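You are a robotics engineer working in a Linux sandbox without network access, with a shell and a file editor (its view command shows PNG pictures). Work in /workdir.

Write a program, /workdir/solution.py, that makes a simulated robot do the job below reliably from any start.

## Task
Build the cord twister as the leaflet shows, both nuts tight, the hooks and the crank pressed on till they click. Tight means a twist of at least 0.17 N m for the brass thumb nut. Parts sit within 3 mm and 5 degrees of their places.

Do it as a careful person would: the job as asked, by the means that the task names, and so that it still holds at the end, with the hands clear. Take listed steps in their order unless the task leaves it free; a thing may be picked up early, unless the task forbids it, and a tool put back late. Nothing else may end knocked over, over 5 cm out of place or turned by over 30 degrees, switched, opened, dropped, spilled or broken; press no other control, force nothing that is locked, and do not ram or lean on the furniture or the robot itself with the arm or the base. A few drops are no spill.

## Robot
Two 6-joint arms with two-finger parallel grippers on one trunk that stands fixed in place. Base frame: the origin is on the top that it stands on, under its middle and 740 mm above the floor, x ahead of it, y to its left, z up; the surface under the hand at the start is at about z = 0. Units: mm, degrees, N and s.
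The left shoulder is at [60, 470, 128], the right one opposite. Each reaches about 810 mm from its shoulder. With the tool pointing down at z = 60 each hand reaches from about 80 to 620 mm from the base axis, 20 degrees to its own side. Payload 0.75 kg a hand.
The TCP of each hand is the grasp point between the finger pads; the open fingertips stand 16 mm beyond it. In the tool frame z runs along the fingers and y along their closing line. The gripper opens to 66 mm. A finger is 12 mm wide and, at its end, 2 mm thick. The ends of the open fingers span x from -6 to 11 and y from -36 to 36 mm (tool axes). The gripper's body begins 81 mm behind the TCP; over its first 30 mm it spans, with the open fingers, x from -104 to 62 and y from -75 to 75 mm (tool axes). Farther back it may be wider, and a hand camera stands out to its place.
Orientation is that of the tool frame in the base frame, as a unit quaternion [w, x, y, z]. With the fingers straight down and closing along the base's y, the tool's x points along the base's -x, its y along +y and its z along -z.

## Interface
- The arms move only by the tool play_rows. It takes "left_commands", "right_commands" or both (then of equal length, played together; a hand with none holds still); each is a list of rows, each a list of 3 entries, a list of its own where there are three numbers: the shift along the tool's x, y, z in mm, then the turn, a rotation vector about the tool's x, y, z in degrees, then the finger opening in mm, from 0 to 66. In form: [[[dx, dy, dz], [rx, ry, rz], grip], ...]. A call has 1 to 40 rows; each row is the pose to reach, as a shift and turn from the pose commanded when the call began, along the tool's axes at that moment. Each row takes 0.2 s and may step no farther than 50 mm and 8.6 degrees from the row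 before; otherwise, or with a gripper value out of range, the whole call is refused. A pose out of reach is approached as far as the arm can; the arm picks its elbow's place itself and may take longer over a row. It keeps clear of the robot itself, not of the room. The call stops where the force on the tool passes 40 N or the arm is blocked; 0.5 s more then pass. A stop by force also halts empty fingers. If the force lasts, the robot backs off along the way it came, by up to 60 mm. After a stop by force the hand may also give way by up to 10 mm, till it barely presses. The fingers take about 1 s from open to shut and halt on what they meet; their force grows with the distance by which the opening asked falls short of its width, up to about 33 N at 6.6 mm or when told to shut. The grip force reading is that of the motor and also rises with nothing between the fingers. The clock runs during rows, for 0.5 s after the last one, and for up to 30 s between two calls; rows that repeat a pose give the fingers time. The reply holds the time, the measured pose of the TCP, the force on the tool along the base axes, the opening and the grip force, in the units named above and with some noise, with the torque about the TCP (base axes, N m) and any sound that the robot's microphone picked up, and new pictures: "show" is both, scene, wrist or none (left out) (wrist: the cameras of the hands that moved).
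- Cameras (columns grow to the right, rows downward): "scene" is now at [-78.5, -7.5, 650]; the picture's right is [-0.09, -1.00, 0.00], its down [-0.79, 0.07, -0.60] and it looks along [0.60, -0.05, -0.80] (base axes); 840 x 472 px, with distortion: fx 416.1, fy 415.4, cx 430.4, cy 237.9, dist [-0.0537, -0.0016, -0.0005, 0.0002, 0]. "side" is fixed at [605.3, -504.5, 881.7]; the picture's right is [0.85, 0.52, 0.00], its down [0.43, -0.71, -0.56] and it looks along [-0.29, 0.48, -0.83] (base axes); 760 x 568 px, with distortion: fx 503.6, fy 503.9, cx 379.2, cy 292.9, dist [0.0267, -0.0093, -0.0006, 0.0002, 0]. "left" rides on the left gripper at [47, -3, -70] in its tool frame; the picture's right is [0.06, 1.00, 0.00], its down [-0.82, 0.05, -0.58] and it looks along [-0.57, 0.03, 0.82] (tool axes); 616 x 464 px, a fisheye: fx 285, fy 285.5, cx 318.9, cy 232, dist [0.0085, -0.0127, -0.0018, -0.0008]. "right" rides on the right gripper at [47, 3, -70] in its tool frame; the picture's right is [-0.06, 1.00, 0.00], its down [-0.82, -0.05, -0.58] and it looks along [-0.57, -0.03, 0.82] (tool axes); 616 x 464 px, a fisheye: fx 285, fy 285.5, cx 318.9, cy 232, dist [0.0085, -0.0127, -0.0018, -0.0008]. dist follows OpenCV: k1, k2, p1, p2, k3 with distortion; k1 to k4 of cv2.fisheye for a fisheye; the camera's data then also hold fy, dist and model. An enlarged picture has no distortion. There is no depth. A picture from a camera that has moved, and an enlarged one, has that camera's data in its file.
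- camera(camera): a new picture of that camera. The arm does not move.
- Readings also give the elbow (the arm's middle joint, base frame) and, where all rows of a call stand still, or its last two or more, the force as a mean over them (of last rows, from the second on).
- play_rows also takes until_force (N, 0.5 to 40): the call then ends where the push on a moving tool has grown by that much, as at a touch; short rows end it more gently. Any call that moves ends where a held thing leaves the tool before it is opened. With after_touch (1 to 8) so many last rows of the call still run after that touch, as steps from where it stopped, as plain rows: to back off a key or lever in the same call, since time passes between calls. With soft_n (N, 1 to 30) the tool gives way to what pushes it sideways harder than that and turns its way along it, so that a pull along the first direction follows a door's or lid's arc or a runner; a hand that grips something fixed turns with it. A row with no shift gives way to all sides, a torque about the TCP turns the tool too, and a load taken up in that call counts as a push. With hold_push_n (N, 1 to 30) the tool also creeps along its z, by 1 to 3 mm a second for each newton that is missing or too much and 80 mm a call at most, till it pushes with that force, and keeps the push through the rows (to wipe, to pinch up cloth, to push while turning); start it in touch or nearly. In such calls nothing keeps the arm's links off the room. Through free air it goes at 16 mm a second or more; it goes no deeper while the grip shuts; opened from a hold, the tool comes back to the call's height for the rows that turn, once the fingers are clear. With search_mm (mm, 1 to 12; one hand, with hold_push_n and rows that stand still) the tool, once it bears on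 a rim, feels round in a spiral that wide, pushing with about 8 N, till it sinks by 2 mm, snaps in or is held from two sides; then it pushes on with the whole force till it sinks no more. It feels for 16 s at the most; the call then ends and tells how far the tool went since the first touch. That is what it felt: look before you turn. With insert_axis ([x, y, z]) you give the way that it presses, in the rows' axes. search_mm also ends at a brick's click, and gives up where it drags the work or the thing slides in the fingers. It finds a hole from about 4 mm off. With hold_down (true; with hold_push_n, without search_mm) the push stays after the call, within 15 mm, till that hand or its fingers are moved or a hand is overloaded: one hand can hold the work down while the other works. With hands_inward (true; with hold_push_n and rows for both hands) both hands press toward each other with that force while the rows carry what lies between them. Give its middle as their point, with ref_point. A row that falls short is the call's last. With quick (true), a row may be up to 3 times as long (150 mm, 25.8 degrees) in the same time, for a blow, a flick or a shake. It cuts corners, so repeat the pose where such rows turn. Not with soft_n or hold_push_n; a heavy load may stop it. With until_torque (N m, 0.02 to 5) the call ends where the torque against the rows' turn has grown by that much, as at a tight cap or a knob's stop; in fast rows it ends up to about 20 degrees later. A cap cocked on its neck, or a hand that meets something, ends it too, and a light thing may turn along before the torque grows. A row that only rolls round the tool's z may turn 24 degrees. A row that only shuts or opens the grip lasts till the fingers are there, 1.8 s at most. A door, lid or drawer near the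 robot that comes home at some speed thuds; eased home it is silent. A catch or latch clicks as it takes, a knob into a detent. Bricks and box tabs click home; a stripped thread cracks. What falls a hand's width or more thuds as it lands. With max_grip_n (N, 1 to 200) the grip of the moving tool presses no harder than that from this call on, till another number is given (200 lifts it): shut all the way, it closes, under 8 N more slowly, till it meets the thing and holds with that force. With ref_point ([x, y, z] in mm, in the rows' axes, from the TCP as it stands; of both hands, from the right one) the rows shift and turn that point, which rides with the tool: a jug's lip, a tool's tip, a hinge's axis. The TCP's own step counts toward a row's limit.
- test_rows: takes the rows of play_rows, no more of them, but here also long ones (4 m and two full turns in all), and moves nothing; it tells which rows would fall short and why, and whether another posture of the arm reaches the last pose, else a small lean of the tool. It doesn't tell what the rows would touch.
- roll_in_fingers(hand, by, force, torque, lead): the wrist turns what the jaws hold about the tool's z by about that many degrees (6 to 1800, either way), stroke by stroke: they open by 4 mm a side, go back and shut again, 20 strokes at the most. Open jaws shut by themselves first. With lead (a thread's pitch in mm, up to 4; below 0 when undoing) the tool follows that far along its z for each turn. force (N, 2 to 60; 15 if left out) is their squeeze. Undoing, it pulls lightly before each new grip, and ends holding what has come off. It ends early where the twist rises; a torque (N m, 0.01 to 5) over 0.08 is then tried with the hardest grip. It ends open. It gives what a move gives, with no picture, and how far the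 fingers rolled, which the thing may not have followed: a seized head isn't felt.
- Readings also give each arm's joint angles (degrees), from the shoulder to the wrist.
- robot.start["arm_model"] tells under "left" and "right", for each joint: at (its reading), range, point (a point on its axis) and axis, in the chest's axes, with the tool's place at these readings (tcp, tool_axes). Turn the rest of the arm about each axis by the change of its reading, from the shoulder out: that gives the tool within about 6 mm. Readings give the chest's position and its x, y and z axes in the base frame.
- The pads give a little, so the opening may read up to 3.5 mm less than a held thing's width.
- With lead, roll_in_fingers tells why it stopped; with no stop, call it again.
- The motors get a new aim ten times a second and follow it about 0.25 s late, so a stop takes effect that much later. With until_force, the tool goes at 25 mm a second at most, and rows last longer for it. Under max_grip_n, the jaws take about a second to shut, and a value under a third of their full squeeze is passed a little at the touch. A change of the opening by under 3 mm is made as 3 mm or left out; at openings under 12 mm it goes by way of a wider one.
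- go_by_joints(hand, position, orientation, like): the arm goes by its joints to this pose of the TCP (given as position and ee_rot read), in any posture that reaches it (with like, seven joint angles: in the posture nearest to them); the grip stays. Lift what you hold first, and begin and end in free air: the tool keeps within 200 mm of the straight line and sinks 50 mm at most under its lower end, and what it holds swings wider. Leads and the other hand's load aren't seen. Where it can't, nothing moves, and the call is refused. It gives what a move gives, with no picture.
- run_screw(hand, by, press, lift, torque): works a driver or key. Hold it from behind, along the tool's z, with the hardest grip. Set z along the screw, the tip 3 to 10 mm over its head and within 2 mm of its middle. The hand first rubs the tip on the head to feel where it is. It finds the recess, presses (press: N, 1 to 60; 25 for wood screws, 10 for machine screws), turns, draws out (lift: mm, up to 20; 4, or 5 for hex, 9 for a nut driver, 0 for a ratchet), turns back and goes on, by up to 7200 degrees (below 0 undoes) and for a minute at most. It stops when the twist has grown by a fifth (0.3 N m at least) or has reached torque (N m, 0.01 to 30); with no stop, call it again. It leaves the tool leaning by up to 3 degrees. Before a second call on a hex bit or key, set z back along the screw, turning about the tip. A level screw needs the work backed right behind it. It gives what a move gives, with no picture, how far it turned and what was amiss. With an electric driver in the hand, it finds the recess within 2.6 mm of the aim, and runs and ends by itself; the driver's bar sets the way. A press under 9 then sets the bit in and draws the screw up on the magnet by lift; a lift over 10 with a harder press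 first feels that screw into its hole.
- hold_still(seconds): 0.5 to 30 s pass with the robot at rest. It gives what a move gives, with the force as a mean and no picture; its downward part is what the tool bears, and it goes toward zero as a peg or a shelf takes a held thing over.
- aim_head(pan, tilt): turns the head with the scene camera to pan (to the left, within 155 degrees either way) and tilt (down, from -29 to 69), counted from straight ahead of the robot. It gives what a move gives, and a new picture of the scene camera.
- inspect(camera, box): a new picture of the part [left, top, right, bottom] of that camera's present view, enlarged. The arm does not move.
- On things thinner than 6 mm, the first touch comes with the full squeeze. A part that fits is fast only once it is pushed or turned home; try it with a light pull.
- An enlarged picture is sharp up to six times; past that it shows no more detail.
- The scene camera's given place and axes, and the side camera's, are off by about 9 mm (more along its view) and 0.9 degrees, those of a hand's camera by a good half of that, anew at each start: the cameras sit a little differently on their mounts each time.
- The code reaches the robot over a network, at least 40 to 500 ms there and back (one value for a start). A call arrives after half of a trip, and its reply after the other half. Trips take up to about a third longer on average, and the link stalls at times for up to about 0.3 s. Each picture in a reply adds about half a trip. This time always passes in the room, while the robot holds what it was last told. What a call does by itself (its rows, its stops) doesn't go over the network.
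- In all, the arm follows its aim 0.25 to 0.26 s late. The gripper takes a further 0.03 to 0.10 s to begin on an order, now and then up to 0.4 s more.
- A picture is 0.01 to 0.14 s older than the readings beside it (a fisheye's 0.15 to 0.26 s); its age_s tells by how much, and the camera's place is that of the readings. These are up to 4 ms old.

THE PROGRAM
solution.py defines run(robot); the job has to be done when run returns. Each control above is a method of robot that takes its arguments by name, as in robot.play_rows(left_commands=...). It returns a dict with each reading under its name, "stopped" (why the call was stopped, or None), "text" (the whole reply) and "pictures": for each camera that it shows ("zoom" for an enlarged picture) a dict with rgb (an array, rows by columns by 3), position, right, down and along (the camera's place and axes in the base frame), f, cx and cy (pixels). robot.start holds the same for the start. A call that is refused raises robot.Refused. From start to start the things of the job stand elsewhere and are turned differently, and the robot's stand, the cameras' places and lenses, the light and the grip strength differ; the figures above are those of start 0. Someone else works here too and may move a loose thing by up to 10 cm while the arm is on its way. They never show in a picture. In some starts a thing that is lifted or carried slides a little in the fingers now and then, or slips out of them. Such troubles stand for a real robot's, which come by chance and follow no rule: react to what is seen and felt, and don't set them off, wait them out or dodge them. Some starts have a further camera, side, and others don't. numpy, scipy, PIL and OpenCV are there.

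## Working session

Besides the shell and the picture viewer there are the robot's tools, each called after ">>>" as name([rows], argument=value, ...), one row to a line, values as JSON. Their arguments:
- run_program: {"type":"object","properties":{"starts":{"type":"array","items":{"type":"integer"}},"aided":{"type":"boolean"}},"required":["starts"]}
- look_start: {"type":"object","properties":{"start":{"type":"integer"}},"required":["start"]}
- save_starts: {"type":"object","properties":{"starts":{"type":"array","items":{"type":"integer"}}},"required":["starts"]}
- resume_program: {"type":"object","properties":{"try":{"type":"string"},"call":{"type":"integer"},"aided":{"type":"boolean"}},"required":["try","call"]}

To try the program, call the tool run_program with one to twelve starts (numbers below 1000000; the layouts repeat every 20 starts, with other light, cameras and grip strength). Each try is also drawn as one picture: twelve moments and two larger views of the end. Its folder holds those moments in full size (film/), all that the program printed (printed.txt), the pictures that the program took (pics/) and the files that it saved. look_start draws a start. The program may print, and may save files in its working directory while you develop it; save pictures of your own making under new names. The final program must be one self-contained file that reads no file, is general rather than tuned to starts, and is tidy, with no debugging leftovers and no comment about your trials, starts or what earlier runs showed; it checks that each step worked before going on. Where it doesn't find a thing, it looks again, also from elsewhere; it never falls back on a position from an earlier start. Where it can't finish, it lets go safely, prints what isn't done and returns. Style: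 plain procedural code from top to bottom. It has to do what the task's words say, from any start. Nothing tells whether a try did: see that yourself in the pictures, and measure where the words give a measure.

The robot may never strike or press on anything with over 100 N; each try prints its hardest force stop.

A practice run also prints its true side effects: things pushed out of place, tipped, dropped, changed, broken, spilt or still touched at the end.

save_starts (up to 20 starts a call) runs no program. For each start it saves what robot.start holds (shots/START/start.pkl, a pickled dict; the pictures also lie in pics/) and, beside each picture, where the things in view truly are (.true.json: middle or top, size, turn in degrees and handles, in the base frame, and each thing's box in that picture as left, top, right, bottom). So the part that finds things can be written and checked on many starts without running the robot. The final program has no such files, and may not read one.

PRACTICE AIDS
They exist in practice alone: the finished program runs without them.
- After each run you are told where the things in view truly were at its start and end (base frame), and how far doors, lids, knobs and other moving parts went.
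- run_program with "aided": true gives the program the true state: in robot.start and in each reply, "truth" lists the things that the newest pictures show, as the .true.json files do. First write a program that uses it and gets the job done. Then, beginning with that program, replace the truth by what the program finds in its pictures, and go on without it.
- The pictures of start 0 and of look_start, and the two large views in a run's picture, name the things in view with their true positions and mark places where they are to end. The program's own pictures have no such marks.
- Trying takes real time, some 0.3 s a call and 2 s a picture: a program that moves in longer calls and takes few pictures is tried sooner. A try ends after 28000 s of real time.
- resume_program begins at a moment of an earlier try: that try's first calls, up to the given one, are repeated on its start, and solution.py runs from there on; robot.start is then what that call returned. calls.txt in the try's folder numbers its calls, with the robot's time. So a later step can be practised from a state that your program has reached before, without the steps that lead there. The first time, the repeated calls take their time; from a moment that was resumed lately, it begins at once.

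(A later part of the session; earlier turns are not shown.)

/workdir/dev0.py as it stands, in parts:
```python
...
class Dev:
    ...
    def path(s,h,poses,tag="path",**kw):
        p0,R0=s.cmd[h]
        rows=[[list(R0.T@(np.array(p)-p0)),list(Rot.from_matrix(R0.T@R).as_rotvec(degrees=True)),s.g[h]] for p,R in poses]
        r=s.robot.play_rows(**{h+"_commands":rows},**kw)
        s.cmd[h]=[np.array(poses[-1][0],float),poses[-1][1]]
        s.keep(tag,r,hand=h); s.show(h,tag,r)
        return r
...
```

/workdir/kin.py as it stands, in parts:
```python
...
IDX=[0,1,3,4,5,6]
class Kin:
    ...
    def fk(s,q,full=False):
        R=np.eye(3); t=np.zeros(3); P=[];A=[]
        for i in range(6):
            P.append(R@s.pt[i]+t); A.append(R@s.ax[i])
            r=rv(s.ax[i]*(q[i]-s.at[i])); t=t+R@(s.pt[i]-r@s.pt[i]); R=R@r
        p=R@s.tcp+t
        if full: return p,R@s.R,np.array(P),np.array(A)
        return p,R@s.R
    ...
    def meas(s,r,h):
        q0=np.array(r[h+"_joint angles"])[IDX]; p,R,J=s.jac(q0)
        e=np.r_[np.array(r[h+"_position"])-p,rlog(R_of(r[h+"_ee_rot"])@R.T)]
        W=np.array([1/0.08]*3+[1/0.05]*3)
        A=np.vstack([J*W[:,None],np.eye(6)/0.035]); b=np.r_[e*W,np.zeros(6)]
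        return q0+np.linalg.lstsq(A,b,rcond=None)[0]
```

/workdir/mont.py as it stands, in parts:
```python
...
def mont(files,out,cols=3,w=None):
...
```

```bash
cd /workdir; cat > vis0.py <<'EOF'
import numpy as np, cv2
from scipy.spatial.transform import Rotation as Rot
def pose(p=(0,0,0),R=np.eye(3)):
    T=np.eye(4); T[:3,:3]=R; T[:3,3]=p; return T
def rv(v): return Rot.from_rotvec(v,degrees=True).as_matrix()
def rlog(R): return Rot.from_matrix(R).as_rotvec(degrees=True)
def twist(x): return pose(x[:3],rv(x[3:]))
def untwist(T): return np.r_[T[:3,3],rlog(T[:3,:3])]
inv=np.linalg.inv
def app(T,P): return np.asarray(P)@T[:3,:3].T+T[:3,3]
def campose(pic):
    U,_,V=np.linalg.svd(np.array([pic["right"],pic["down"],pic["along"]]).T)
    return pose(pic["position"],U@V)
def pixels(pic,P):
    P=np.asarray(P,float); x,y,z=P[...,0],P[...,1],P[...,2]
    if pic.get("model")=="fisheye":
        r=np.hypot(x,y)+1e-9; t=np.arctan2(r,z); k=pic["dist"]; t2=np.minimum(t*t,2.2)
        s=t*(1+t2*(k[0]+t2*(k[1]+t2*(k[2]+t2*k[3]))))/r
    else: s=1/np.maximum(z,1e-6)
    return np.stack([pic["cx"]+pic["f"]*x*s,pic["cy"]+pic.get("fy",pic["f"])*y*s],-1)
def rays(pic,uv):
    uv=np.asarray(uv,float); x=(uv[...,0]-pic["cx"])/pic["f"]; y=(uv[...,1]-pic["cy"])/pic.get("fy",pic["f"])
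    r=np.hypot(x,y)+1e-9
    if pic.get("model")=="fisheye":
        k=pic["dist"]; t=r.copy()
        for _ in range(6):
            t2=np.minimum(t*t,2.2); t=r/(1+t2*(k[0]+t2*(k[1]+t2*(k[2]+t2*k[3]))))
    else: t=np.arctan(r)
    return np.stack([np.sin(t)*x/r,np.sin(t)*y/r,np.cos(t)],-1)
def sample(img,uv):
    uv=np.asarray(uv,np.float32)
    return cv2.remap(img,uv[...,0],uv[...,1],cv2.INTER_LINEAR,borderMode=cv2.BORDER_REPLICATE)
def find_edges(ch,uv,n,reach):
    s=np.arange(-reach-2,reach+2.1,0.5)
    t=np.stack([-n[:,1],n[:,0]],1)
    prof=sum(sample(ch,uv[:,None]+n[:,None]*s[None,:,None]+t[:,None]*k) for k in (-1,0,1))/3
    g=prof[:,:-4]-prof[:,4:]; s=s[2:-2]
    sc=g*np.exp(-0.5*(s/(reach*1.2))**2)
    i=np.clip(sc.argmax(1),1,len(s)-2); k=np.arange(len(uv))
    a,b,c=g[k,i-1],g[k,i],g[k,i+1]
    off=np.clip(0.5*(a-c)/np.minimum(a-2*b+c,-1e-6),-1,1)
    return s[i]+0.5*off,b
EOF
cat > tmp/bedba.py <<'EOF'
import sys,pickle; sys.path.insert(0,'.')
from vis0 import *; from mont import mont
from scipy.optimize import least_squares
np.set_printoptions(precision=2,suppress=True,linewidth=200)
# params: hx,hy,ztop,zbot, rw, x0..x3, xs, ys, zw, postA, postB, rpost, zpost
G0=np.array([130,58,15.,2,9,55.5,16.5,-14.8,-45.5,-61,26.5,17,112,-108,8,32])
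def model(G,eye):
    hx,hy,zt,zb,rw=G[:5]; P=[];N=[];K=[]
    for n,half,ln in (((1,0),hx,hy),((-1,0),hx,hy),((0,1),hy,hx),((0,-1),hy,hx)):
        n=np.array(n+(0,),float); t=np.array([-n[1],n[0],0]); m=20 if ln<100 else 40
        vis=eye@n>(130 if n[0] else 58)
        s=np.linspace(-1,1,m)*((58 if n[0] else 130)-8)
        p=n*half+s[:,None]*t+[0,0,zb if vis else zt]
        P.append(p); N.append(np.tile(n*(1 if not vis else 1),(m,1))); K+=[0]*m
    a=np.arange(24)*np.pi/12; c=np.stack([np.cos(a),np.sin(a),0*a],1)
    for x,y in [(G[5],0),(G[6],0),(G[7],0),(G[8],0),(G[9],G[10]),(G[9],-G[10])]:
        P.append([x,y,G[11]]+c*rw); N.append(-c); K+=[1]*24
    for x in G[12:14]:
        P.append([x,0,G[15]]+c*G[14]); N.append(-c); K+=[2]*24
    return np.vstack(P),np.vstack(N),np.array(K)
def normals(pic,T,P,N):
    t=np.cross([0,0,1],N); uv=pixels(pic,app(T,P)); d=pixels(pic,app(T,P+t*0.1))-uv; o=pixels(pic,app(T,P+N*0.1))-uv
    n=np.stack([d[:,1],-d[:,0]],1); n/=np.linalg.norm(n,axis=1)[:,None]; n*=np.sign((n*o).sum(1))[:,None]
    return uv,n
def track(pic,T,G,reaches):
    rgb=pic["rgb"].astype(np.float32); ch=cv2.GaussianBlur(rgb[...,2]-rgb[...,0],(0,0),0.7)
    dark=cv2.dilate(((rgb.max(2)<60)&(ch<12)).astype(np.uint8),np.ones((5,5)))
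    for reach in reaches:
        eye=inv(T)[:3,3]; P,N,K=model(G,eye); uv,n=normals(pic,T,P,N)
        d,st=find_edges(ch,uv,n,reach); tg=uv+n*d[:,None]
        ok=(st>12)&(tg[:,0]>3)&(tg[:,0]<612)&(tg[:,1]>3)&(tg[:,1]<460)&(sample(dark,tg[:,None])[:,0]==0)&(np.hypot(tg[:,0]-319,tg[:,1]-232)<300)
        if reach>9: ok&=K==0
        T0=T
        f=lambda x:((pixels(pic,app(T0@twist(x),P[ok]))-tg[ok])*n[ok]).sum(1)
        r=least_squares(lambda x:np.r_[f(x),x/np.array([9,9,4,3,3,3])*(3 if reach>9 else .1)],np.zeros(6),loss="cauchy",f_scale=max(reach/6,0.4)); T=T0@twist(r.x)
    return T,dict(ok=ok,tg=tg,n=n,eye=eye,res=f(r.x),K=K)
if __name__=="__main__":
    V=[]
    for run in ("008_start0","008_start8"):
        L=pickle.load(open(f"runs/{run}/log.pkl","rb"))
        b=[t for t in L[0]["r"]["truth"] if "bed" in t["name"]][0]
        TB=pose(b["centre"][:2]+[0],rv([0,0,b["yaw"]]))
        for h in ("right","left"):
            E=[e for e in L if e["tag"]=="view" and e["hand"]==h]; corr=np.eye(4)
            for i,e in enumerate(E):
                pic=e["r"]["pictures"][h]; C=campose(pic)
                bb=[t for t in e["r"]["truth"] if "bed" in t["name"]]
                if bb: TB=pose(bb[0]["centre"][:2]+[0],rv([0,0,bb[0]["yaw"]]))
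                T,m=track(pic,inv(C)@TB,G0,(30,30,20,12,8,5,3,2))
                good=(abs(m["res"])<1).sum()
                Ct=TB@inv(T)
                print(run,h,i,good,np.median(abs(m["res"])).round(2),Ct[:3,3]-C[:3,3],rlog(Ct[:3,:3]@C[:3,:3].T))
                if good>130: V.append(dict(run=run,h=h,i=i,pic=pic,T=T,m=m,TB=TB,r=e["r"],start=L[0]["r"]))
    pickle.dump(V,open("tmp/views.pkl","wb"))
EOF
python3 tmp/bedba.py | awk 'NR%2==1' | cut -c8-
```

```text
rt0 right 0 189 0.36 [ 1.93 -8.74  5.78] [ 0.9   0.66 -0.05]
rt0 right 2 158 0.4 [ 2.38 -7.92  5.33] [ 0.94  0.84 -0.2 ]
rt0 right 4 126 0.38 [ 4.32 -8.1   5.15] [ 0.92  1.27 -0.05]
rt0 right 6 144 0.51 [ 0.91 -9.36  2.51] [ 1.33  0.18 -0.45]
rt0 right 8 197 0.4 [ 4.57 -7.3   3.38] [ 1.03  0.53 -0.38]
rt0 right 10 183 0.39 [-0.17 -4.18  4.97] [ 0.16  0.88 -0.42]
rt0 right 12 176 0.39 [ 1.77 -8.13  5.  ] [ 0.96  0.77 -0.2 ]
rt0 right 14 125 0.28 [-0.46 -8.46  3.95] [ 1.04  0.55 -0.21]
rt0 right 16 188 0.48 [ 2.51 -6.35  6.26] [ 0.6   0.94 -0.07]
rt0 right 18 40 0.11 [-36.25 -17.75  12.55] [ 0.13 -7.14 -8.08]
rt0 right 20 169 0.26 [ 3.65 -8.5   4.71] [ 0.24  0.62 -0.98]
rt0 right 22 83 0.47 [-66.79 125.27 -19.69] [  0.1   -3.41 -26.36]
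rt0 right 24 185 0.43 [ 2.42 -2.9   3.57] [-0.32  1.24  0.05]
rt0 left 0 228 0.23 [ -3.35 -16.27  -3.14] [-1.74 -0.86  1.26]
rt0 left 2 150 0.33 [ -4.35 -16.27  -5.44] [-1.08 -1.06  1.28]
rt0 left 4 117 0.21 [ -2.36 -15.65  -4.21] [-1.32 -0.68  1.4 ]
rt0 left 6 73 0.07 [-17.6   19.29 -12.19] [-10.15  -5.93  -3.74]
rt0 left 8 226 0.38 [  1.2  -10.68  -3.7 ] [-2.15 -1.28  1.12]
rt0 left 10 189 0.36 [ -8.92 -11.9   -5.58] [-1.93 -0.57  1.19]
rt0 left 12 153 0.27 [ -4.1  -15.6   -4.62] [-1.52 -0.94  1.23]
rt0 left 14 126 0.32 [ -4.18 -17.23  -1.66] [-1.46 -0.23 -0.25]
rt0 left 16 162 0.35 [ -2.13 -13.75   4.04] [-2.39 -0.27  1.14]
rt0 left 18 106 0.48 [-3.04 -6.74  2.5 ] [1.31 0.87 1.67]
rt0 left 20 210 0.31 [-7.12  2.38 -2.32] [-0.4  -1.5   1.42]
rt0 left 22 64 0.91 [101.23  91.11  -6.15] [ -2.96   0.76 -17.06]
rt0 left 24 65 0.19 [-28.71  13.15 -35.7 ] [-4.91 -9.06 -5.1 ]
rt8 right 0 216 0.22 [-3.61 -4.23 15.63] [ 0.35  2.22 -5.68]
rt8 right 2 189 0.33 [-3.96 -2.7  14.23] [ 0.29  2.3  -6.06]
rt8 right 4 154 0.23 [-2.81 -2.96 14.03] [ 0.42  2.54 -5.95]
rt8 right 6 187 0.38 [-6.4  -4.98 11.03] [ 1.21  1.44 -6.36]
rt8 right 8 221 0.3 [ -4.27 -11.45  12.35] [ 0.57  1.87 -6.13]
rt8 right 10 218 0.31 [ 0.65  7.48 12.1 ] [-0.96  1.85 -6.08]
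rt8 right 12 206 0.29 [-4.06 -2.08 14.57] [ 0.15  2.19 -6.05]
rt8 right 14 147 0.32 [-7.73 -2.82  8.58] [ 2.3   2.02 -5.96]
rt8 right 16 188 0.39 [-2.96  3.45 16.54] [-0.42  0.01 -5.51]
rt8 right 18 133 0.42 [ -4.79 -11.62   9.58] [ 2.84  5.73 -2.67]
rt8 right 20 84 0.29 [-231.51   46.43  -62.71] [  8.28 -10.34 -38.59]
rt8 right 22 127 0.15 [ 140.03 -108.68  -73.47] [12.22  4.24 19.03]
rt8 right 24 191 0.32 [-5.2   0.34 13.28] [-1.08  3.59 -5.03]
rt8 left 0 233 0.19 [-5.57 -5.08 -3.73] [-2.66 -1.36 -1.96]
rt8 left 2 192 0.3 [-7.21 -7.   -5.72] [-2.2  -1.74 -2.2 ]
rt8 left 4 131 0.25 [-4.51 -5.65 -5.06] [-2.57 -1.31 -1.96]
rt8 left 6 147 0.37 [-8.18 -8.39 -7.6 ] [-1.82 -1.93 -2.21]
rt8 left 8 181 0.29 [-7.55 -3.63 -3.9 ] [-2.36 -1.81 -2.42]
rt8 left 10 152 0.27 [-5.64 -5.58 -5.86] [-3.5  -0.72 -2.04]
rt8 left 12 198 0.35 [-6.42 -5.5  -5.25] [-2.64 -1.46 -2.17]
rt8 left 14 146 0.29 [-5.91 -7.41 -1.95] [-1.4  -0.84 -3.15]
rt8 left 16 157 0.38 [-3.38 -7.11 -0.15] [-3.05 -2.32 -1.33]
rt8 left 18 87 0.19 [-2.37 -2.61 -4.09] [ 0.09 -1.63  0.45]
rt8 left 20 102 0.3 [-21.53  20.73  25.18] [ 1.   -3.59 -1.39]
rt8 left 22 82 0.69 [ 9.02 49.1  -2.31] [-4.05 -0.54 -5.52]
rt8 left 24 190 0.26 [-7.02 -9.76  0.43] [-2.71 -2.33 -1.69]
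```

```bash
cd /workdir; cat > tmp/bedba2.py <<'EOF'
import sys,pickle; sys.path.insert(0,'.'); sys.path.insert(0,'tmp')
from bedba import *
from scipy.sparse import lil_matrix
V=pickle.load(open("tmp/views.pkl","rb")); G=G0.copy()
V=[v for v in V if np.linalg.norm((v["TB"]@inv(v["T"]))[:3,3]-v["pic"]["position"])<22]
print(len(V))
for it in range(4):
    for v in V: v["T"],v["m"]=track(v["pic"],v["T"],G,(5,3,2) if it<2 else (3,2))
    ng=len(G)
    def f(x):
        g=G+x[:ng]; out=[]
        for k,v in enumerate(V):
            m=v["m"]; P,_,_=model(g,m["eye"]); ok=m["ok"]
            out.append(((pixels(v["pic"],app(v["T"]@twist(x[ng+6*k:ng+6*k+6]),P[ok]))-m["tg"][ok])*m["n"][ok]).sum(1))
        out.append([(g[0]-130)*300,(g[2]-15)*100])
        return np.concatenate(out)
    n=[v["m"]["ok"].sum() for v in V]; S=lil_matrix((sum(n)+2,ng+6*len(V))); S[:,:ng]=1; o=0
    for k,c in enumerate(n): S[o:o+c,ng+6*k:ng+6*k+6]=1; o+=c
    r=least_squares(f,np.zeros(ng+6*len(V)),jac_sparsity=S,loss="soft_l1",f_scale=0.2,x_scale="jac",max_nfev=25)
    G=G+r.x[:ng]
    for k,v in enumerate(V): v["T"]=v["T"]@twist(r.x[ng+6*k:ng+6*k+6])
    print(G,np.median(abs(r.fun)))
for v in V: v["T"],v["m"]=track(v["pic"],v["T"],G,(2,2))
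pickle.dump((V,G),open("tmp/views2.pkl","wb"))
ims=[]
for v in V[8:10]+V[-10:-8]:
    im=cv2.resize(v["pic"]["rgb"][:,:,::-1],None,fx=2,fy=2,interpolation=cv2.INTER_CUBIC)
    P,_,_=model(G,v["m"]["eye"])
    for p,ok in zip(pixels(v["pic"],app(v["T"],P)),v["m"]["ok"]): cv2.circle(im,(int((p[0]*2+.5)*16),int((p[1]*2+.5)*16)),20,(0,255,0) if ok else (0,0,255),-1,cv2.LINE_AA,4)
    ims.append(im[:600,200:1100])
mont(ims,"tmp/a.png",2)
EOF
time python3 tmp/bedba2.py
```

```text
77
[ 130.     57.58   15.      6.89    9.21   53.86   15.77  -14.82  -45.4   -60.69   26.5    18.67  114.17 -106.73    7.98   32.19] 0.14555766179264668
[ 130.     57.57   15.      7.41    9.21   53.83   15.77  -14.79  -45.37  -60.66   26.5    18.74  114.8  -106.71    8.11   32.06] 0.1382842786218021
[ 130.     57.57   15.      7.99    9.21   53.83   15.78  -14.78  -45.36  -60.65   26.5    18.75  114.82 -106.72    8.11   32.04] 0.13718573957902647
[ 130.     57.57   15.      8.22    9.21   53.83   15.77  -14.79  -45.36  -60.66   26.5    18.74  114.82 -106.72    8.11   32.03] 0.1378388249471632
real	0m26.482s
user	0m29.838s
sys	0m0.356s
```

View /workdir/tmp/a.png

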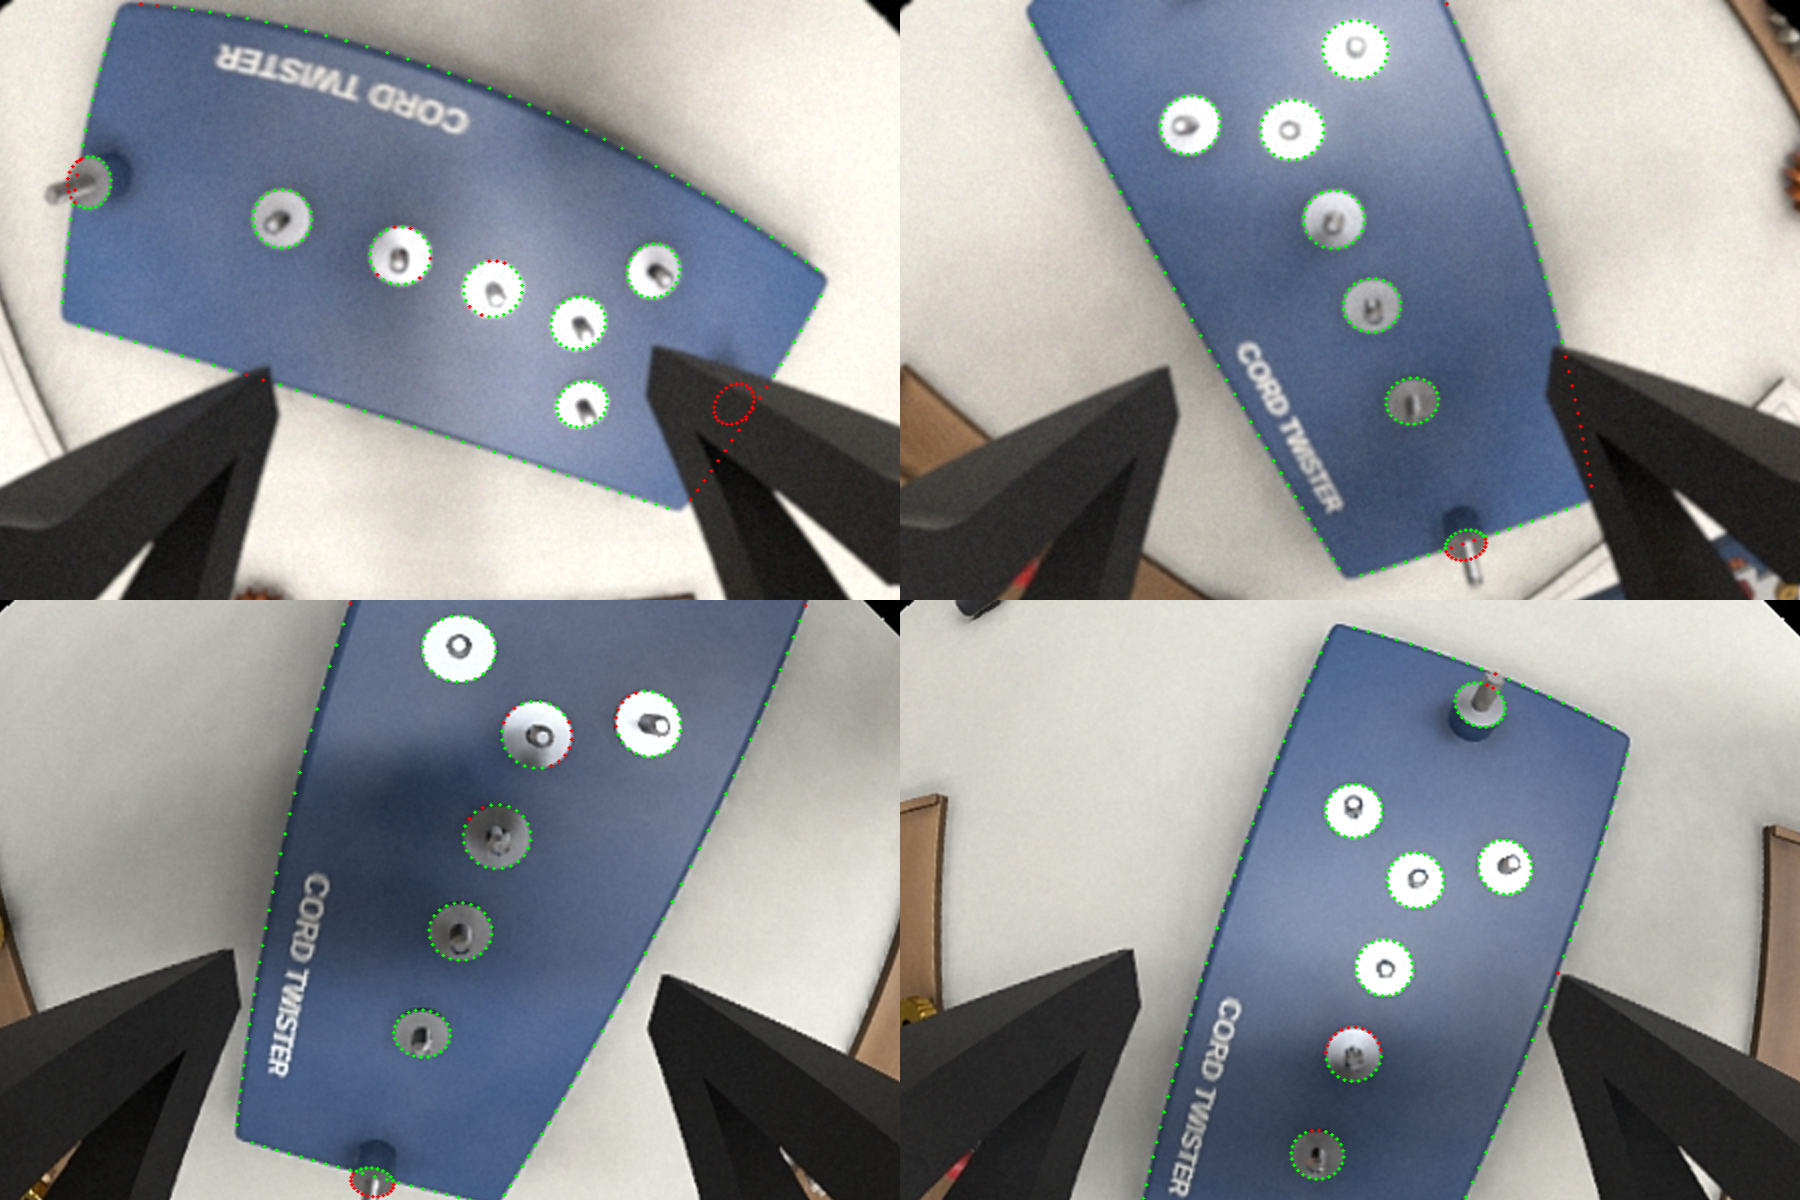

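```bash
cd /workdir; cat > tmp/cal.py <<'EOF'
import sys,pickle; sys.path.insert(0,'.'); sys.path.insert(0,'tmp')
from bedba import *
from kin import Kin,IDX,R_of
V,G=pickle.load(open("tmp/views2.pkl","rb"))
G=np.array([129.3,57.3,15.3,7,9.1,53.7,15.8,-14.6,-45,-60.2,26.33,19,114,-106,8.05,32])
for v in V: v["T"],v["m"]=track(v["pic"],v["T"],G,(4,2,2))
def gravity(K,q):
    p,R,P,A=K.fk(q,True)
    coms=[(P[1]+P[2])/2,(P[2]+P[3])/2,(P[3]+P[4])/2,P[4]+(p-P[4])*0.25,P[4]+(p-P[4])*0.5-R[:,0]*15]
    m=[0.8,0.35,0.45,0.12,0.85]
    return np.array([sum(np.cross(coms[k]-P[j],[0,0,-9.81e-3*m[k]])@A[j] for k in range(max(j-1,0),5)) for j in range(6)])
for run in ("008_start0","008_start8"):
  for h in ("right","left"):
    W=[v for v in V if v["run"]==run and v["h"]==h and (abs(v["m"]["res"])<0.6).sum()>140]
    if run=="008_start0" and h=="right": W=[v for v in W if v["i"]<20]
    if run=="008_start0" and h=="left": W=[v for v in W if v["i"]<20]
    K=Kin(W[0]["start"],h)
    for v in W:
        v["q"]=K.meas(v["r"],h); v["Tr"]=pose(*K.fk(v["q"])); v["g"]=gravity(K,v["q"])
    M=inv(W[0]["Tr"])@campose(W[0]["pic"])
    for mode in (0,1,2):
        def f(x,raw=False):
            out=[]
            for v in W:
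                q=v["q"]+x[:6]+x[15:21]*v["g"]*(mode>0)+x[21:27]*np.tanh(v["g"]/0.03)*(mode>1)
                C=pose(*K.fk(q))@M@twist(x[6:12])
                TB=W[0]["TB"]@twist([x[12],x[13],0,0,0,x[14]])
                out.append(untwist(inv(TB)@C@v["T"]))
            out=np.array(out)
            if raw: return out
            return np.r_[(out*[1,1,1,5,5,5]).ravel(),x/np.array([3]*6+[5]*3+[.6]*3+[.5,.5,.4]+[1]*6+[.5]*6)*0.4]
        r=least_squares(f,np.zeros(27),loss="soft_l1",f_scale=0.7); R=f(r.x,True)
        print(run,h,len(W),"mode",mode,"dq",r.x[:6],"cam",r.x[6:12],"bed",r.x[12:15],"sag",r.x[15:21] if mode else "",r.x[21:] if mode>1 else "","rms",np.sqrt((R**2).mean(0)))
    if h=="right" and run[-1]=="8":
        for v,e in zip(W,R): print("   ",v["i"],e,v["g"])
EOF
time python3 tmp/cal.py
```

```text
008_start0 right 17 mode 0 dq [-0.39  0.07 -0.12  0.66  0.36  0.15] cam [-5.42  2.26 -1.46  0.    0.25  0.25] bed [-0.07 -0.2  -0.3 ] sag   rms [0.19 0.22 0.29 0.23 0.1  0.07]
008_start0 right 17 mode 1 dq [-0.37 -0.01  0.32  0.59  0.27  0.28] cam [-5.37  2.33 -1.53  0.07  0.27  0.27] bed [-0.11 -0.45 -0.41] sag [-0.   -0.   -0.06  0.16 -0.55  0.91]  rms [0.22 0.21 0.31 0.19 0.1  0.06]
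008_start0 right 17 mode 2 dq [-0.36 -0.02  0.07  0.55  0.32  0.24] cam [-5.33  2.29 -1.34  0.07  0.28  0.27] bed [-0.1  -0.42 -0.36] sag [-0.   -0.   -0.01 -0.25 -0.29  0.15] [-0.   -0.    0.    0.07 -0.04  0.14] rms [0.22 0.24 0.3  0.2  0.09 0.06]
008_start0 left 11 mode 0 dq [ 0.69 -1.08  1.1   0.08 -2.57  0.97] cam [-7.02 -3.39  9.24  0.54 -0.08 -0.02] bed [ 0.95 -0.4  -0.94] sag   rms [2.81 0.54 1.42 0.12 0.45 0.1 ]
008_start0 left 11 mode 1 dq [ 0.7  -2.24 -0.43  0.09 -2.29  0.95] cam [-7.01 -4.38 11.13  0.41 -0.09 -0.03] bed [ 0.59 -0.26 -0.96] sag [0.   0.11 0.33 1.05 0.56 0.3 ]  rms [2.62 0.39 1.49 0.17 0.38 0.11]
008_start0 left 11 mode 2 dq [ 0.75 -2.29 -0.73  0.07 -2.37  1.56] cam [-7.31 -3.82 12.22 -0.   -0.13 -0.08] bed [ 0.22 -0.09 -0.37] sag [0.   0.1  0.45 3.09 0.07 0.02] [-0.   -0.06 -0.02  0.09  0.41  0.03] rms [1.23 0.55 1.65 0.23 0.17 0.09]
008_start8 right 22 mode 0 dq [-0.99 -0.09 -0.12  1.52  1.28  5.18] cam [ -4.18  -1.26 -12.49   0.32   0.14   0.36] bed [-0.16 -1.11 -0.46] sag   rms [0.36 0.39 0.76 0.16 0.14 0.07]
008_start8 right 22 mode 1 dq [-1.04 -0.2   0.52  1.56  1.28  5.25] cam [ -4.2   -1.64 -12.44   0.26   0.16   0.37] bed [-0.18 -1.8  -0.58] sag [ 0.   -0.   -0.11  0.29 -0.18 -1.19]  rms [0.35 0.31 0.75 0.15 0.12 0.08]
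008_start8 right 22 mode 2 dq [-1.06 -0.24  0.44  1.58  1.28  5.24] cam [ -4.21  -1.76 -12.44   0.26   0.15   0.36] bed [-0.19 -1.94 -0.58] sag [ 0.    0.   -0.09  0.41 -0.09 -0.1 ] [-0.   -0.01  0.01 -0.03 -0.03 -0.1 ] rms [0.34 0.32 0.75 0.15 0.12 0.08]
    0 [-0.46  0.   -0.14 -0.02  0.16  0.05] [0.   8.64 4.31 0.11 0.05 0.  ]
    1 [-0.44  0.04 -0.14  0.02 -0.02 -0.01] [ 0.    8.69  4.34  0.12  0.05 -0.  ]
    2 [-0.14 -0.08 -0.09 -0.04 -0.01 -0.02] [0.   8.67 4.31 0.11 0.06 0.  ]
    3 [-0.04 -0.08 -0.01 -0.17 -0.16 -0.06] [ 0.    8.43  4.21  0.12  0.03 -0.  ]
    4 [-0.04  0.23  0.07  0.04 -0.02 -0.02] [0.   8.99 4.32 0.11 0.06 0.  ]
    5 [-0.16 -0.3   0.04  0.22 -0.   -0.01] [ 0.    9.4   4.34  0.12  0.05 -0.  ]
    6 [ 0.14 -0.18  0.2  -0.29  0.08 -0.04] [ 0.    8.01  4.18  0.11  0.04 -0.  ]
    7 [ 0.16  0.51 -0.25  0.04 -0.07 -0.01] [0.   8.63 4.28 0.12 0.05 0.  ]
    8 [ 0.29  0.08  0.21 -0.11 -0.06 -0.08] [ 0.    8.74  4.37  0.05  0.11 -0.  ]
    9 [-0.09  0.17  0.16 -0.02 -0.04  0.02] [ 0.    8.74  4.37 -0.04  0.1  -0.  ]
    10 [ 0.04 -0.22  0.12  0.15 -0.07  0.06] [ 0.    8.59  4.22  0.12 -0.05 -0.  ]
    11 [ 0.09 -0.28  0.22  0.07 -0.04  0.07] [ 0.    8.52  4.15  0.06 -0.12  0.  ]
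    12 [-0.05  0.09 -0.24  0.01  0.06 -0.05] [ 0.    8.69  4.31  0.11  0.04 -0.  ]
    13 [-0.55 -0.14  0.29  0.02  0.08  0.11] [ 0.    9.31  4.16 -0.22 -0.13 -0.  ]
    14 [-0.08  0.09 -0.89  0.16 -0.22 -0.21] [ 0.    8.26  4.3   0.46  0.05 -0.  ]
    15 [ 0.28  0.    0.21 -0.12 -0.05 -0.03] [ 0.    7.55  4.47 -0.06  0.36  0.05]
    16 [-0.21 -0.74 -3.05 -0.25  0.02  0.06] [ 0.    9.96  3.9   0.24 -0.28 -0.05]
    17 [-0.38  0.92  0.45  0.21  0.04  0.  ] [ 0.    9.94  3.89  0.24 -0.28 -0.05]
    18 [ 0.48 -0.04  0.18 -0.02  0.03  0.02] [ 0.    6.46  3.99 -0.29 -0.46  0.11]
    19 [ 0.64 -0.19  0.51  0.04 -0.01  0.17] [ 0.    5.82  4.24 -0.07  0.3   0.04]
    24 [-0.16 -0.32 -0.01  0.33  0.    0.04] [ 0.    9.1   4.62 -0.01  0.34  0.04]
    25 [ 0.87  0.1  -1.1  -0.02 -0.4  -0.08] [0.   6.55 4.48 0.06 0.33 0.04]
008_start8 left 22 mode 0 dq [ 1.22 -0.54  0.18 -0.09 -2.61 -1.42] cam [-0.96 -1.72  9.69 -0.1  -0.44 -0.21] bed [ 2.44 -3.85 -0.65] sag   rms [1.56 2.21 2.09 0.53 0.33 0.14]
008_start8 left 22 mode 1 dq [ 1.18 -0.89 -0.1  -0.09 -2.59 -1.38] cam [-1.03 -2.28 10.4  -0.16 -0.44 -0.21] bed [ 2.13 -3.26 -0.56] sag [ 0.    0.02  0.11  0.56  0.04 -0.99]  rms [1.56 2.09 2.07 0.51 0.34 0.13]
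008_start8 left 22 mode 2 dq [ 1.22 -0.93  0.19  0.   -2.8  -1.12] cam [-1.33 -2.03 10.74 -0.31 -0.4  -0.2 ] bed [ 1.7  -3.38 -0.32] sag [-0.    0.01  0.09  0.61 -0.41  0.14] [-0.   -0.03  0.01  0.03  0.24 -0.22] rms [1.15 1.75 2.11 0.47 0.26 0.15]
real	0m21.888s
user	0m21.621s
sys	0m0.113s
```

```bash
cd /workdir
mkdir -p src; cat > src/10_geom.py <<'EOF'
# ---------------------------------------------------------------- geometry

EX, EY, EZ = np.eye(3)
inv = np.linalg.inv
norm = np.linalg.norm


def rot(vector):
    """Rotation matrix of a rotation vector in degrees."""
    return cv2.Rodrigues(np.radians(np.asarray(vector, float)))[0]


def rotvec(R):
    return Rotation.from_matrix(R).as_rotvec(degrees=True)


def pose(p=(0, 0, 0), R=np.eye(3)):
    T = np.eye(4)
    T[:3, :3], T[:3, 3] = R, p
    return T


def twist(x):
    return pose(x[:3], rot(x[3:]))


def untwist(T):
    return np.r_[T[:3, 3], rotvec(T[:3, :3])]


def apply(T, points):
    return np.asarray(points, float) @ T[:3, :3].T + T[:3, 3]


def unit(v):
    return v / np.maximum(norm(v, axis=-1, keepdims=True), 1e-12)


def wrap(angle, period=360.0):
    return (angle + period / 2) % period - period / 2


def heading(v):
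    return np.degrees(np.arctan2(v[1], v[0]))


def angle_between(a, b):
    return np.degrees(np.arctan2(norm(np.cross(a, b)), np.dot(a, b)))


def angle_about(axis, a, b):
    return np.degrees(np.arctan2(np.cross(a, b) @ axis, a @ b - (a @ axis) * (b @ axis)))


def turn_onto(a, b):
    """The smallest rotation that takes direction a to direction b."""
    return rot(unit(np.cross(a, b)) * angle_between(a, b))


def orthonormal(columns):
    u, _, v = np.linalg.svd(np.array(columns, float).T)
    return u @ v


def flat_pose(x, y, z=0.0, yaw=0.0):
    return pose((x, y, z), rot(EZ * yaw))


def shifted(T, offset):
    return pose(T[:3, 3] + offset, T[:3, :3])


def blend(A, B, s):
    turn = rotvec(A[:3, :3].T @ B[:3, :3])
    return pose(A[:3, 3] + s * (B[:3, 3] - A[:3, 3]), A[:3, :3] @ rot(s * turn))


def downward(yaw, pitch=0.0):
    """Hand pointing down, its camera on the side `yaw`; pitch lowers the camera's side."""
    return rot(EZ * yaw) @ rot(EY * pitch) @ np.diag([1.0, -1.0, -1.0])


EOF
cat > src/00_head.py <<'EOF'
from types import SimpleNamespace

import cv2
import numpy as np
from scipy.optimize import least_squares
from scipy.spatial.transform import Rotation

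EOF
cat > src/20_arm.py <<'EOF'
# ---------------------------------------------------------------- arms

JOINTS = [0, 1, 3, 4, 5, 6]
JOINT_LOW = np.array([-170, -95, 22, -170, 12, -168.0])
JOINT_HIGH = np.array([170, 67, 165, 170, 120, 168.0])
DITHER = np.array([0.75, 1.5, -1.2, 0.9, 1.2, 0.9])


def make_arm(robot, side):
    """An arm's chain at zero joint angles, its calibration and what it was last told."""
    model = robot.start["arm_model"][side]
    chest = np.array(robot.start["chest position"])
    arm = SimpleNamespace(robot=robot, side=side, sign=1 if side == "left" else -1, opening=66.0,
                          points=np.array(model["point"])[JOINTS] + chest,
                          axes=unit(np.array(model["axis"])[JOINTS]),
                          home=pose(model["tcp"] + chest, orthonormal(model["tool_axes"])),
                          offsets=np.zeros(6), tips=pose((0, 0, 16)))
    frames = joint_frames(arm, -np.array(model["at"])[JOINTS])
    arm.points = np.array([apply(T, p) for T, p in zip(frames, arm.points)])
    arm.axes = np.array([T[:3, :3] @ a for T, a in zip(frames, arm.axes)])
    arm.home = frames[-1] @ arm.home
    take_reading(arm, robot.start)
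    arm.aim = arm.q.copy()
    arm.mount = inv(forward(arm, arm.q)) @ given_camera_pose(robot.start["pictures"][side])
    return arm


def joint_frames(arm, q):
    frames, T = [], np.eye(4)
    for point, axis, angle in zip(arm.points, arm.axes, q):
        R = rot(axis * angle)
        T = T @ pose(point - R @ point, R)
        frames.append(T)
    return frames


def forward(arm, q):
    return joint_frames(arm, q)[-1] @ arm.home


def inverse(arm, T):
    """Joint angles for a tool pose, elbow up and wrist unflipped; stretched if it is too far."""
    shoulder, elbow, wrist = arm.points[[1, 2, 4]]
    goal = apply(T @ inv(arm.home), wrist) - shoulder
    a, b = norm(elbow - shoulder), norm(wrist - elbow)
    q = np.zeros(6)
    q[0] = angle_about(arm.axes[0], np.cross(arm.axes[1], EZ), goal)
    bend = np.degrees(np.arccos(np.clip((goal @ goal - a * a - b * b) / (2 * a * b), -1, 1)))
    q[2] = bend - angle_about(arm.axes[2], elbow - shoulder, wrist - elbow)
    frames = joint_frames(arm, q)
    q[1] = angle_about(frames[0][:3, :3] @ arm.axes[1], apply(frames[2], wrist) - shoulder, goal)
    basis = orthonormal([arm.axes[3], arm.axes[4], np.cross(arm.axes[3], arm.axes[4])])
    rest = joint_frames(arm, q)[2][:3, :3].T @ T[:3, :3] @ arm.home[:3, :3].T
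    q[3:] = Rotation.from_matrix(basis.T @ rest @ basis).as_euler("XYX", degrees=True)
    q[5] *= np.sign(arm.axes[3] @ arm.axes[5])
    return q


def take_reading(arm, reply):
    """Joint angles that best agree with both the joint readings and the tool's read pose."""
    w, x, y, z = reply[arm.side + "_ee_rot"]
    read = pose(reply[arm.side + "_position"], Rotation.from_quat([x, y, z, w]).as_matrix())
    q = np.array(reply[arm.side + "_joint angles"])[JOINTS]
    back = inv(forward(arm, q))
    jacobian = np.array([untwist(back @ forward(arm, q + 0.01 * step)) / 0.01 for step in np.eye(6)]).T
    weight = np.repeat([1 / 0.08, 1 / 0.05], 3)
    arm.q = q + np.linalg.lstsq(np.vstack([jacobian * weight[:, None], np.eye(6) / 0.035]),
                                np.r_[untwist(back @ read) * weight, np.zeros(6)], rcond=None)[0]
    arm.width = reply[arm.side + "_grip_width"]
    arm.force = np.array(reply[arm.side + "_ft_force"])
    arm.reply = reply


def hand_pose(arm, q=None):
    """True pose of the hand: the tool's axes, with the origin midway between the fingertips."""
    return forward(arm, (arm.q if q is None else q) + arm.offsets) @ arm.tips


def joints_for(arm, H):
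    return inverse(arm, H @ inv(arm.tips)) - arm.offsets


def joint_margin(arm, H):
    """Degrees that the joints have to spare at this hand pose; below zero it is out of reach."""
    q = joints_for(arm, H)
    return min((q - JOINT_LOW).min(), (JOINT_HIGH - q).min())


def play(arm, aims, **options):
    """Send the arm through these joint aims, a row each. False if it was stopped on the way."""
    while len(aims):
        back = inv(forward(arm, arm.aim))
        count = min(40, len(aims))
        while count > 1 and np.abs(np.array(aims[:count]) - arm.aim).sum(1).max() > 170:
            count -= 1
        steps = [untwist(back @ forward(arm, q)) for q in aims[:count]]
        rows = [[s[:3].tolist(), s[3:].tolist(), float(arm.opening)] for s in steps]
        take_reading(arm, arm.robot.play_rows(**{arm.side + "_commands": rows}, **options))
        arm.aim, aims = np.array(aims[count - 1]), aims[count:]
        stopped = arm.reply["stopped"] or "out of reach" in arm.reply["text"]
        if stopped or "hold_push_n" in options or "soft_n" in options or np.abs(arm.aim - arm.q).max() > 4:
            arm.aim = arm.q.copy()
            return not stopped
    return True


def eased(count):
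    """Fractions of a way that start and end gently."""
    ramp = np.minimum(np.minimum(np.arange(count) + 1, np.arange(count)[::-1] + 1), 3)
    return np.cumsum(ramp) / ramp.sum()


def line_to(arm, H, step=30.0, start=None):
    """Joint aims that take the hand to H on a straight line; the turn is spread over the joints."""
    q0 = arm.aim if start is None else start
    q1 = joints_for(arm, H)
    p0, p1 = hand_pose(arm, q0)[:3, 3], H[:3, 3]
    count = int(max(norm(p1 - p0) / step, np.abs(q1 - q0).max() / 6)) + 1
    while True:
        aims = [joints_for(arm, pose(p0 + s * (p1 - p0), hand_pose(arm, q0 + s * (q1 - q0))[:3, :3]))
                for s in eased(count + 2 * (count > 1))]
        tools = [forward(arm, q) for q in [q0] + aims]
        steps = np.array([untwist(inv(A) @ B) for A, B in zip(tools, tools[1:])])
        if norm(steps[:, :3], axis=1).max() < 45 and norm(steps[:, 3:], axis=1).max() < 7.5 or count > 150:
            return aims
        count += 1 + count // 8


def move(arm, H, step=30.0, **options):
    return play(arm, line_to(arm, H, step), **options)


def set_opening(arm, opening, rows=3, **options):
    arm.opening = opening
    play(arm, [arm.aim] * rows, **options)


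def settle(arm, H, rows=24):
    """Shake the joints loose with a dying wobble, so that friction leaves them on their aims."""
    q = joints_for(arm, H)
    wobble = [q + DITHER * (1 - i / rows) * (-1) ** i for i in range(rows)]
    play(arm, line_to(arm, H) + wobble + [q])
    arm.aim += 0.7 * (arm.q - arm.aim)


EOF
cat > src/30_cam.py <<'EOF'
# ---------------------------------------------------------------- pictures

def given_camera_pose(picture):
    return pose(picture["position"], orthonormal([picture[k] for k in ("right", "down", "along")]))


def pixels(lens, points):
    """Pixels of points given in the camera's frame."""
    x, y, z = np.moveaxis(np.asarray(points, float), -1, 0)
    if lens.get("model") == "fisheye":
        radius = np.hypot(x, y) + 1e-9
        angle = np.arctan2(radius, z)
        scale = angle * np.polyval(np.r_[lens["dist"][::-1], 1], np.minimum(angle ** 2, 2.2)) / radius
    else:
        scale = 1 / np.maximum(z, 1e-3)
    return np.stack([lens["cx"] + lens["f"] * x * scale, lens["cy"] + lens.get("fy", lens["f"]) * y * scale], -1)


def rays(lens, uv):
    """Unit rays of pixels, in the camera's frame."""
    xy = (np.asarray(uv, float) - [lens["cx"], lens["cy"]]) / [lens["f"], lens.get("fy", lens["f"])]
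    radius = norm(xy, axis=-1, keepdims=True) + 1e-9
    angle = np.arctan(radius)
    if lens.get("model") == "fisheye":
        for _ in range(6):
            angle = radius / np.polyval(np.r_[lens["dist"][::-1], 1], np.minimum(angle ** 2, 2.2))
    return np.concatenate([xy * np.sin(angle) / radius, np.cos(angle)], -1)


def sample(image, uv):
    uv = np.asarray(uv, np.float32)
    grid = uv if uv.ndim == 3 else uv[:, None]
    values = cv2.remap(image, grid[..., 0], grid[..., 1], cv2.INTER_LINEAR, borderMode=cv2.BORDER_REPLICATE)
    return values if uv.ndim == 3 else values[:, 0]


EOF
cat > build.sh <<'EOF'
#!/bin/bash
# build.sh [extra files]: library plus extra files -> solution.py
cd /workdir; cat src/[0-8]*.py > lib.py; cat lib.py "$@" > solution.py
EOF
chmod +x build.sh; ./build.sh; python3 -c "
import pickle,numpy as np,time
from lib import *
np.set_printoptions(precision=2,suppress=True,linewidth=200)
L=pickle.load(open('runs/008_start8/log.pkl','rb'))
rb=SimpleNamespace(start=L[0]['r'])
for h in ('left','right'):
    a=make_arm(rb,h); print(a.points,a.axes,a.home,a.mount,sep='\n')
    E=[]
    for e in L:
        take_reading(a,e['r']); T=forward(a,a.q)
        E.append(np.r_[T[:3,3]-e['r'][h+'_position'],wrap(inverse(a,T)-a.q)])
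    print(np.abs(E).max(0), np.median(np.abs(E),0))
t=time.time(); [inverse(a,T) for _ in range(100)]; print((time.time()-t)/100)
"
```

```text
[[ 60.   470.    80.1 ]
 [ 60.   470.   128.1 ]
 [119.56 470.01 428.14]
 [119.58 470.   628.19]
 [119.59 469.96 728.11]
 [119.51 469.99 832.82]]
[[ 0.  0. -1.]
 [ 0.  1.  0.]
 [ 0.  1. -0.]
 [-0.  0. -1.]
 [-0.  1. -0.]
 [-0.  0. -1.]]
[[  1.     0.    -0.   119.45]
 [ -0.     1.    -0.   470.07]
 [  0.     0.     1.   927.83]
 [  0.     0.     0.     1.  ]]
[[  0.06  -0.82  -0.57  46.59]
 [  1.     0.05   0.03  -1.97]
 [ -0.    -0.57   0.82 -70.19]
 [  0.     0.     0.     1.  ]]
[0.06 0.11 0.13 0.02 0.22 0.43 0.02 0.2  0.05] [0.03 0.07 0.01 0.02 0.   0.   0.   0.   0.02]
[[  60.   -470.     80.1 ]
 [  60.   -470.    128.1 ]
 [ 119.55 -470.01  428.13]
 [ 119.51 -469.99  628.06]
 [ 119.57 -469.96  728.13]
 [ 119.53 -469.98  832.85]]
[[ 0.  0.  1.]
 [-0.  1.  0.]
 [-0.  1.  0.]
 [-0.  0.  1.]
 [-0.  1. -0.]
 [-0.  0.  1.]]
[[   1.     -0.     -0.    119.5 ]
 [   0.      1.      0.   -470.01]
 [   0.     -0.      1.    927.86]
 [   0.      0.      0.      1.  ]]
[[ -0.06  -0.82  -0.57  47.54]
 [  1.    -0.05  -0.03   3.81]
 [ -0.    -0.57   0.82 -70.08]
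 [  0.     0.     0.     1.  ]]
[0.08 0.08 0.07 0.01 0.04 0.07 0.01 0.03 0.02] [0.03 0.04 0.01 0.01 0.   0.   0.   0.   0.01]
0.0003663372993469238
```

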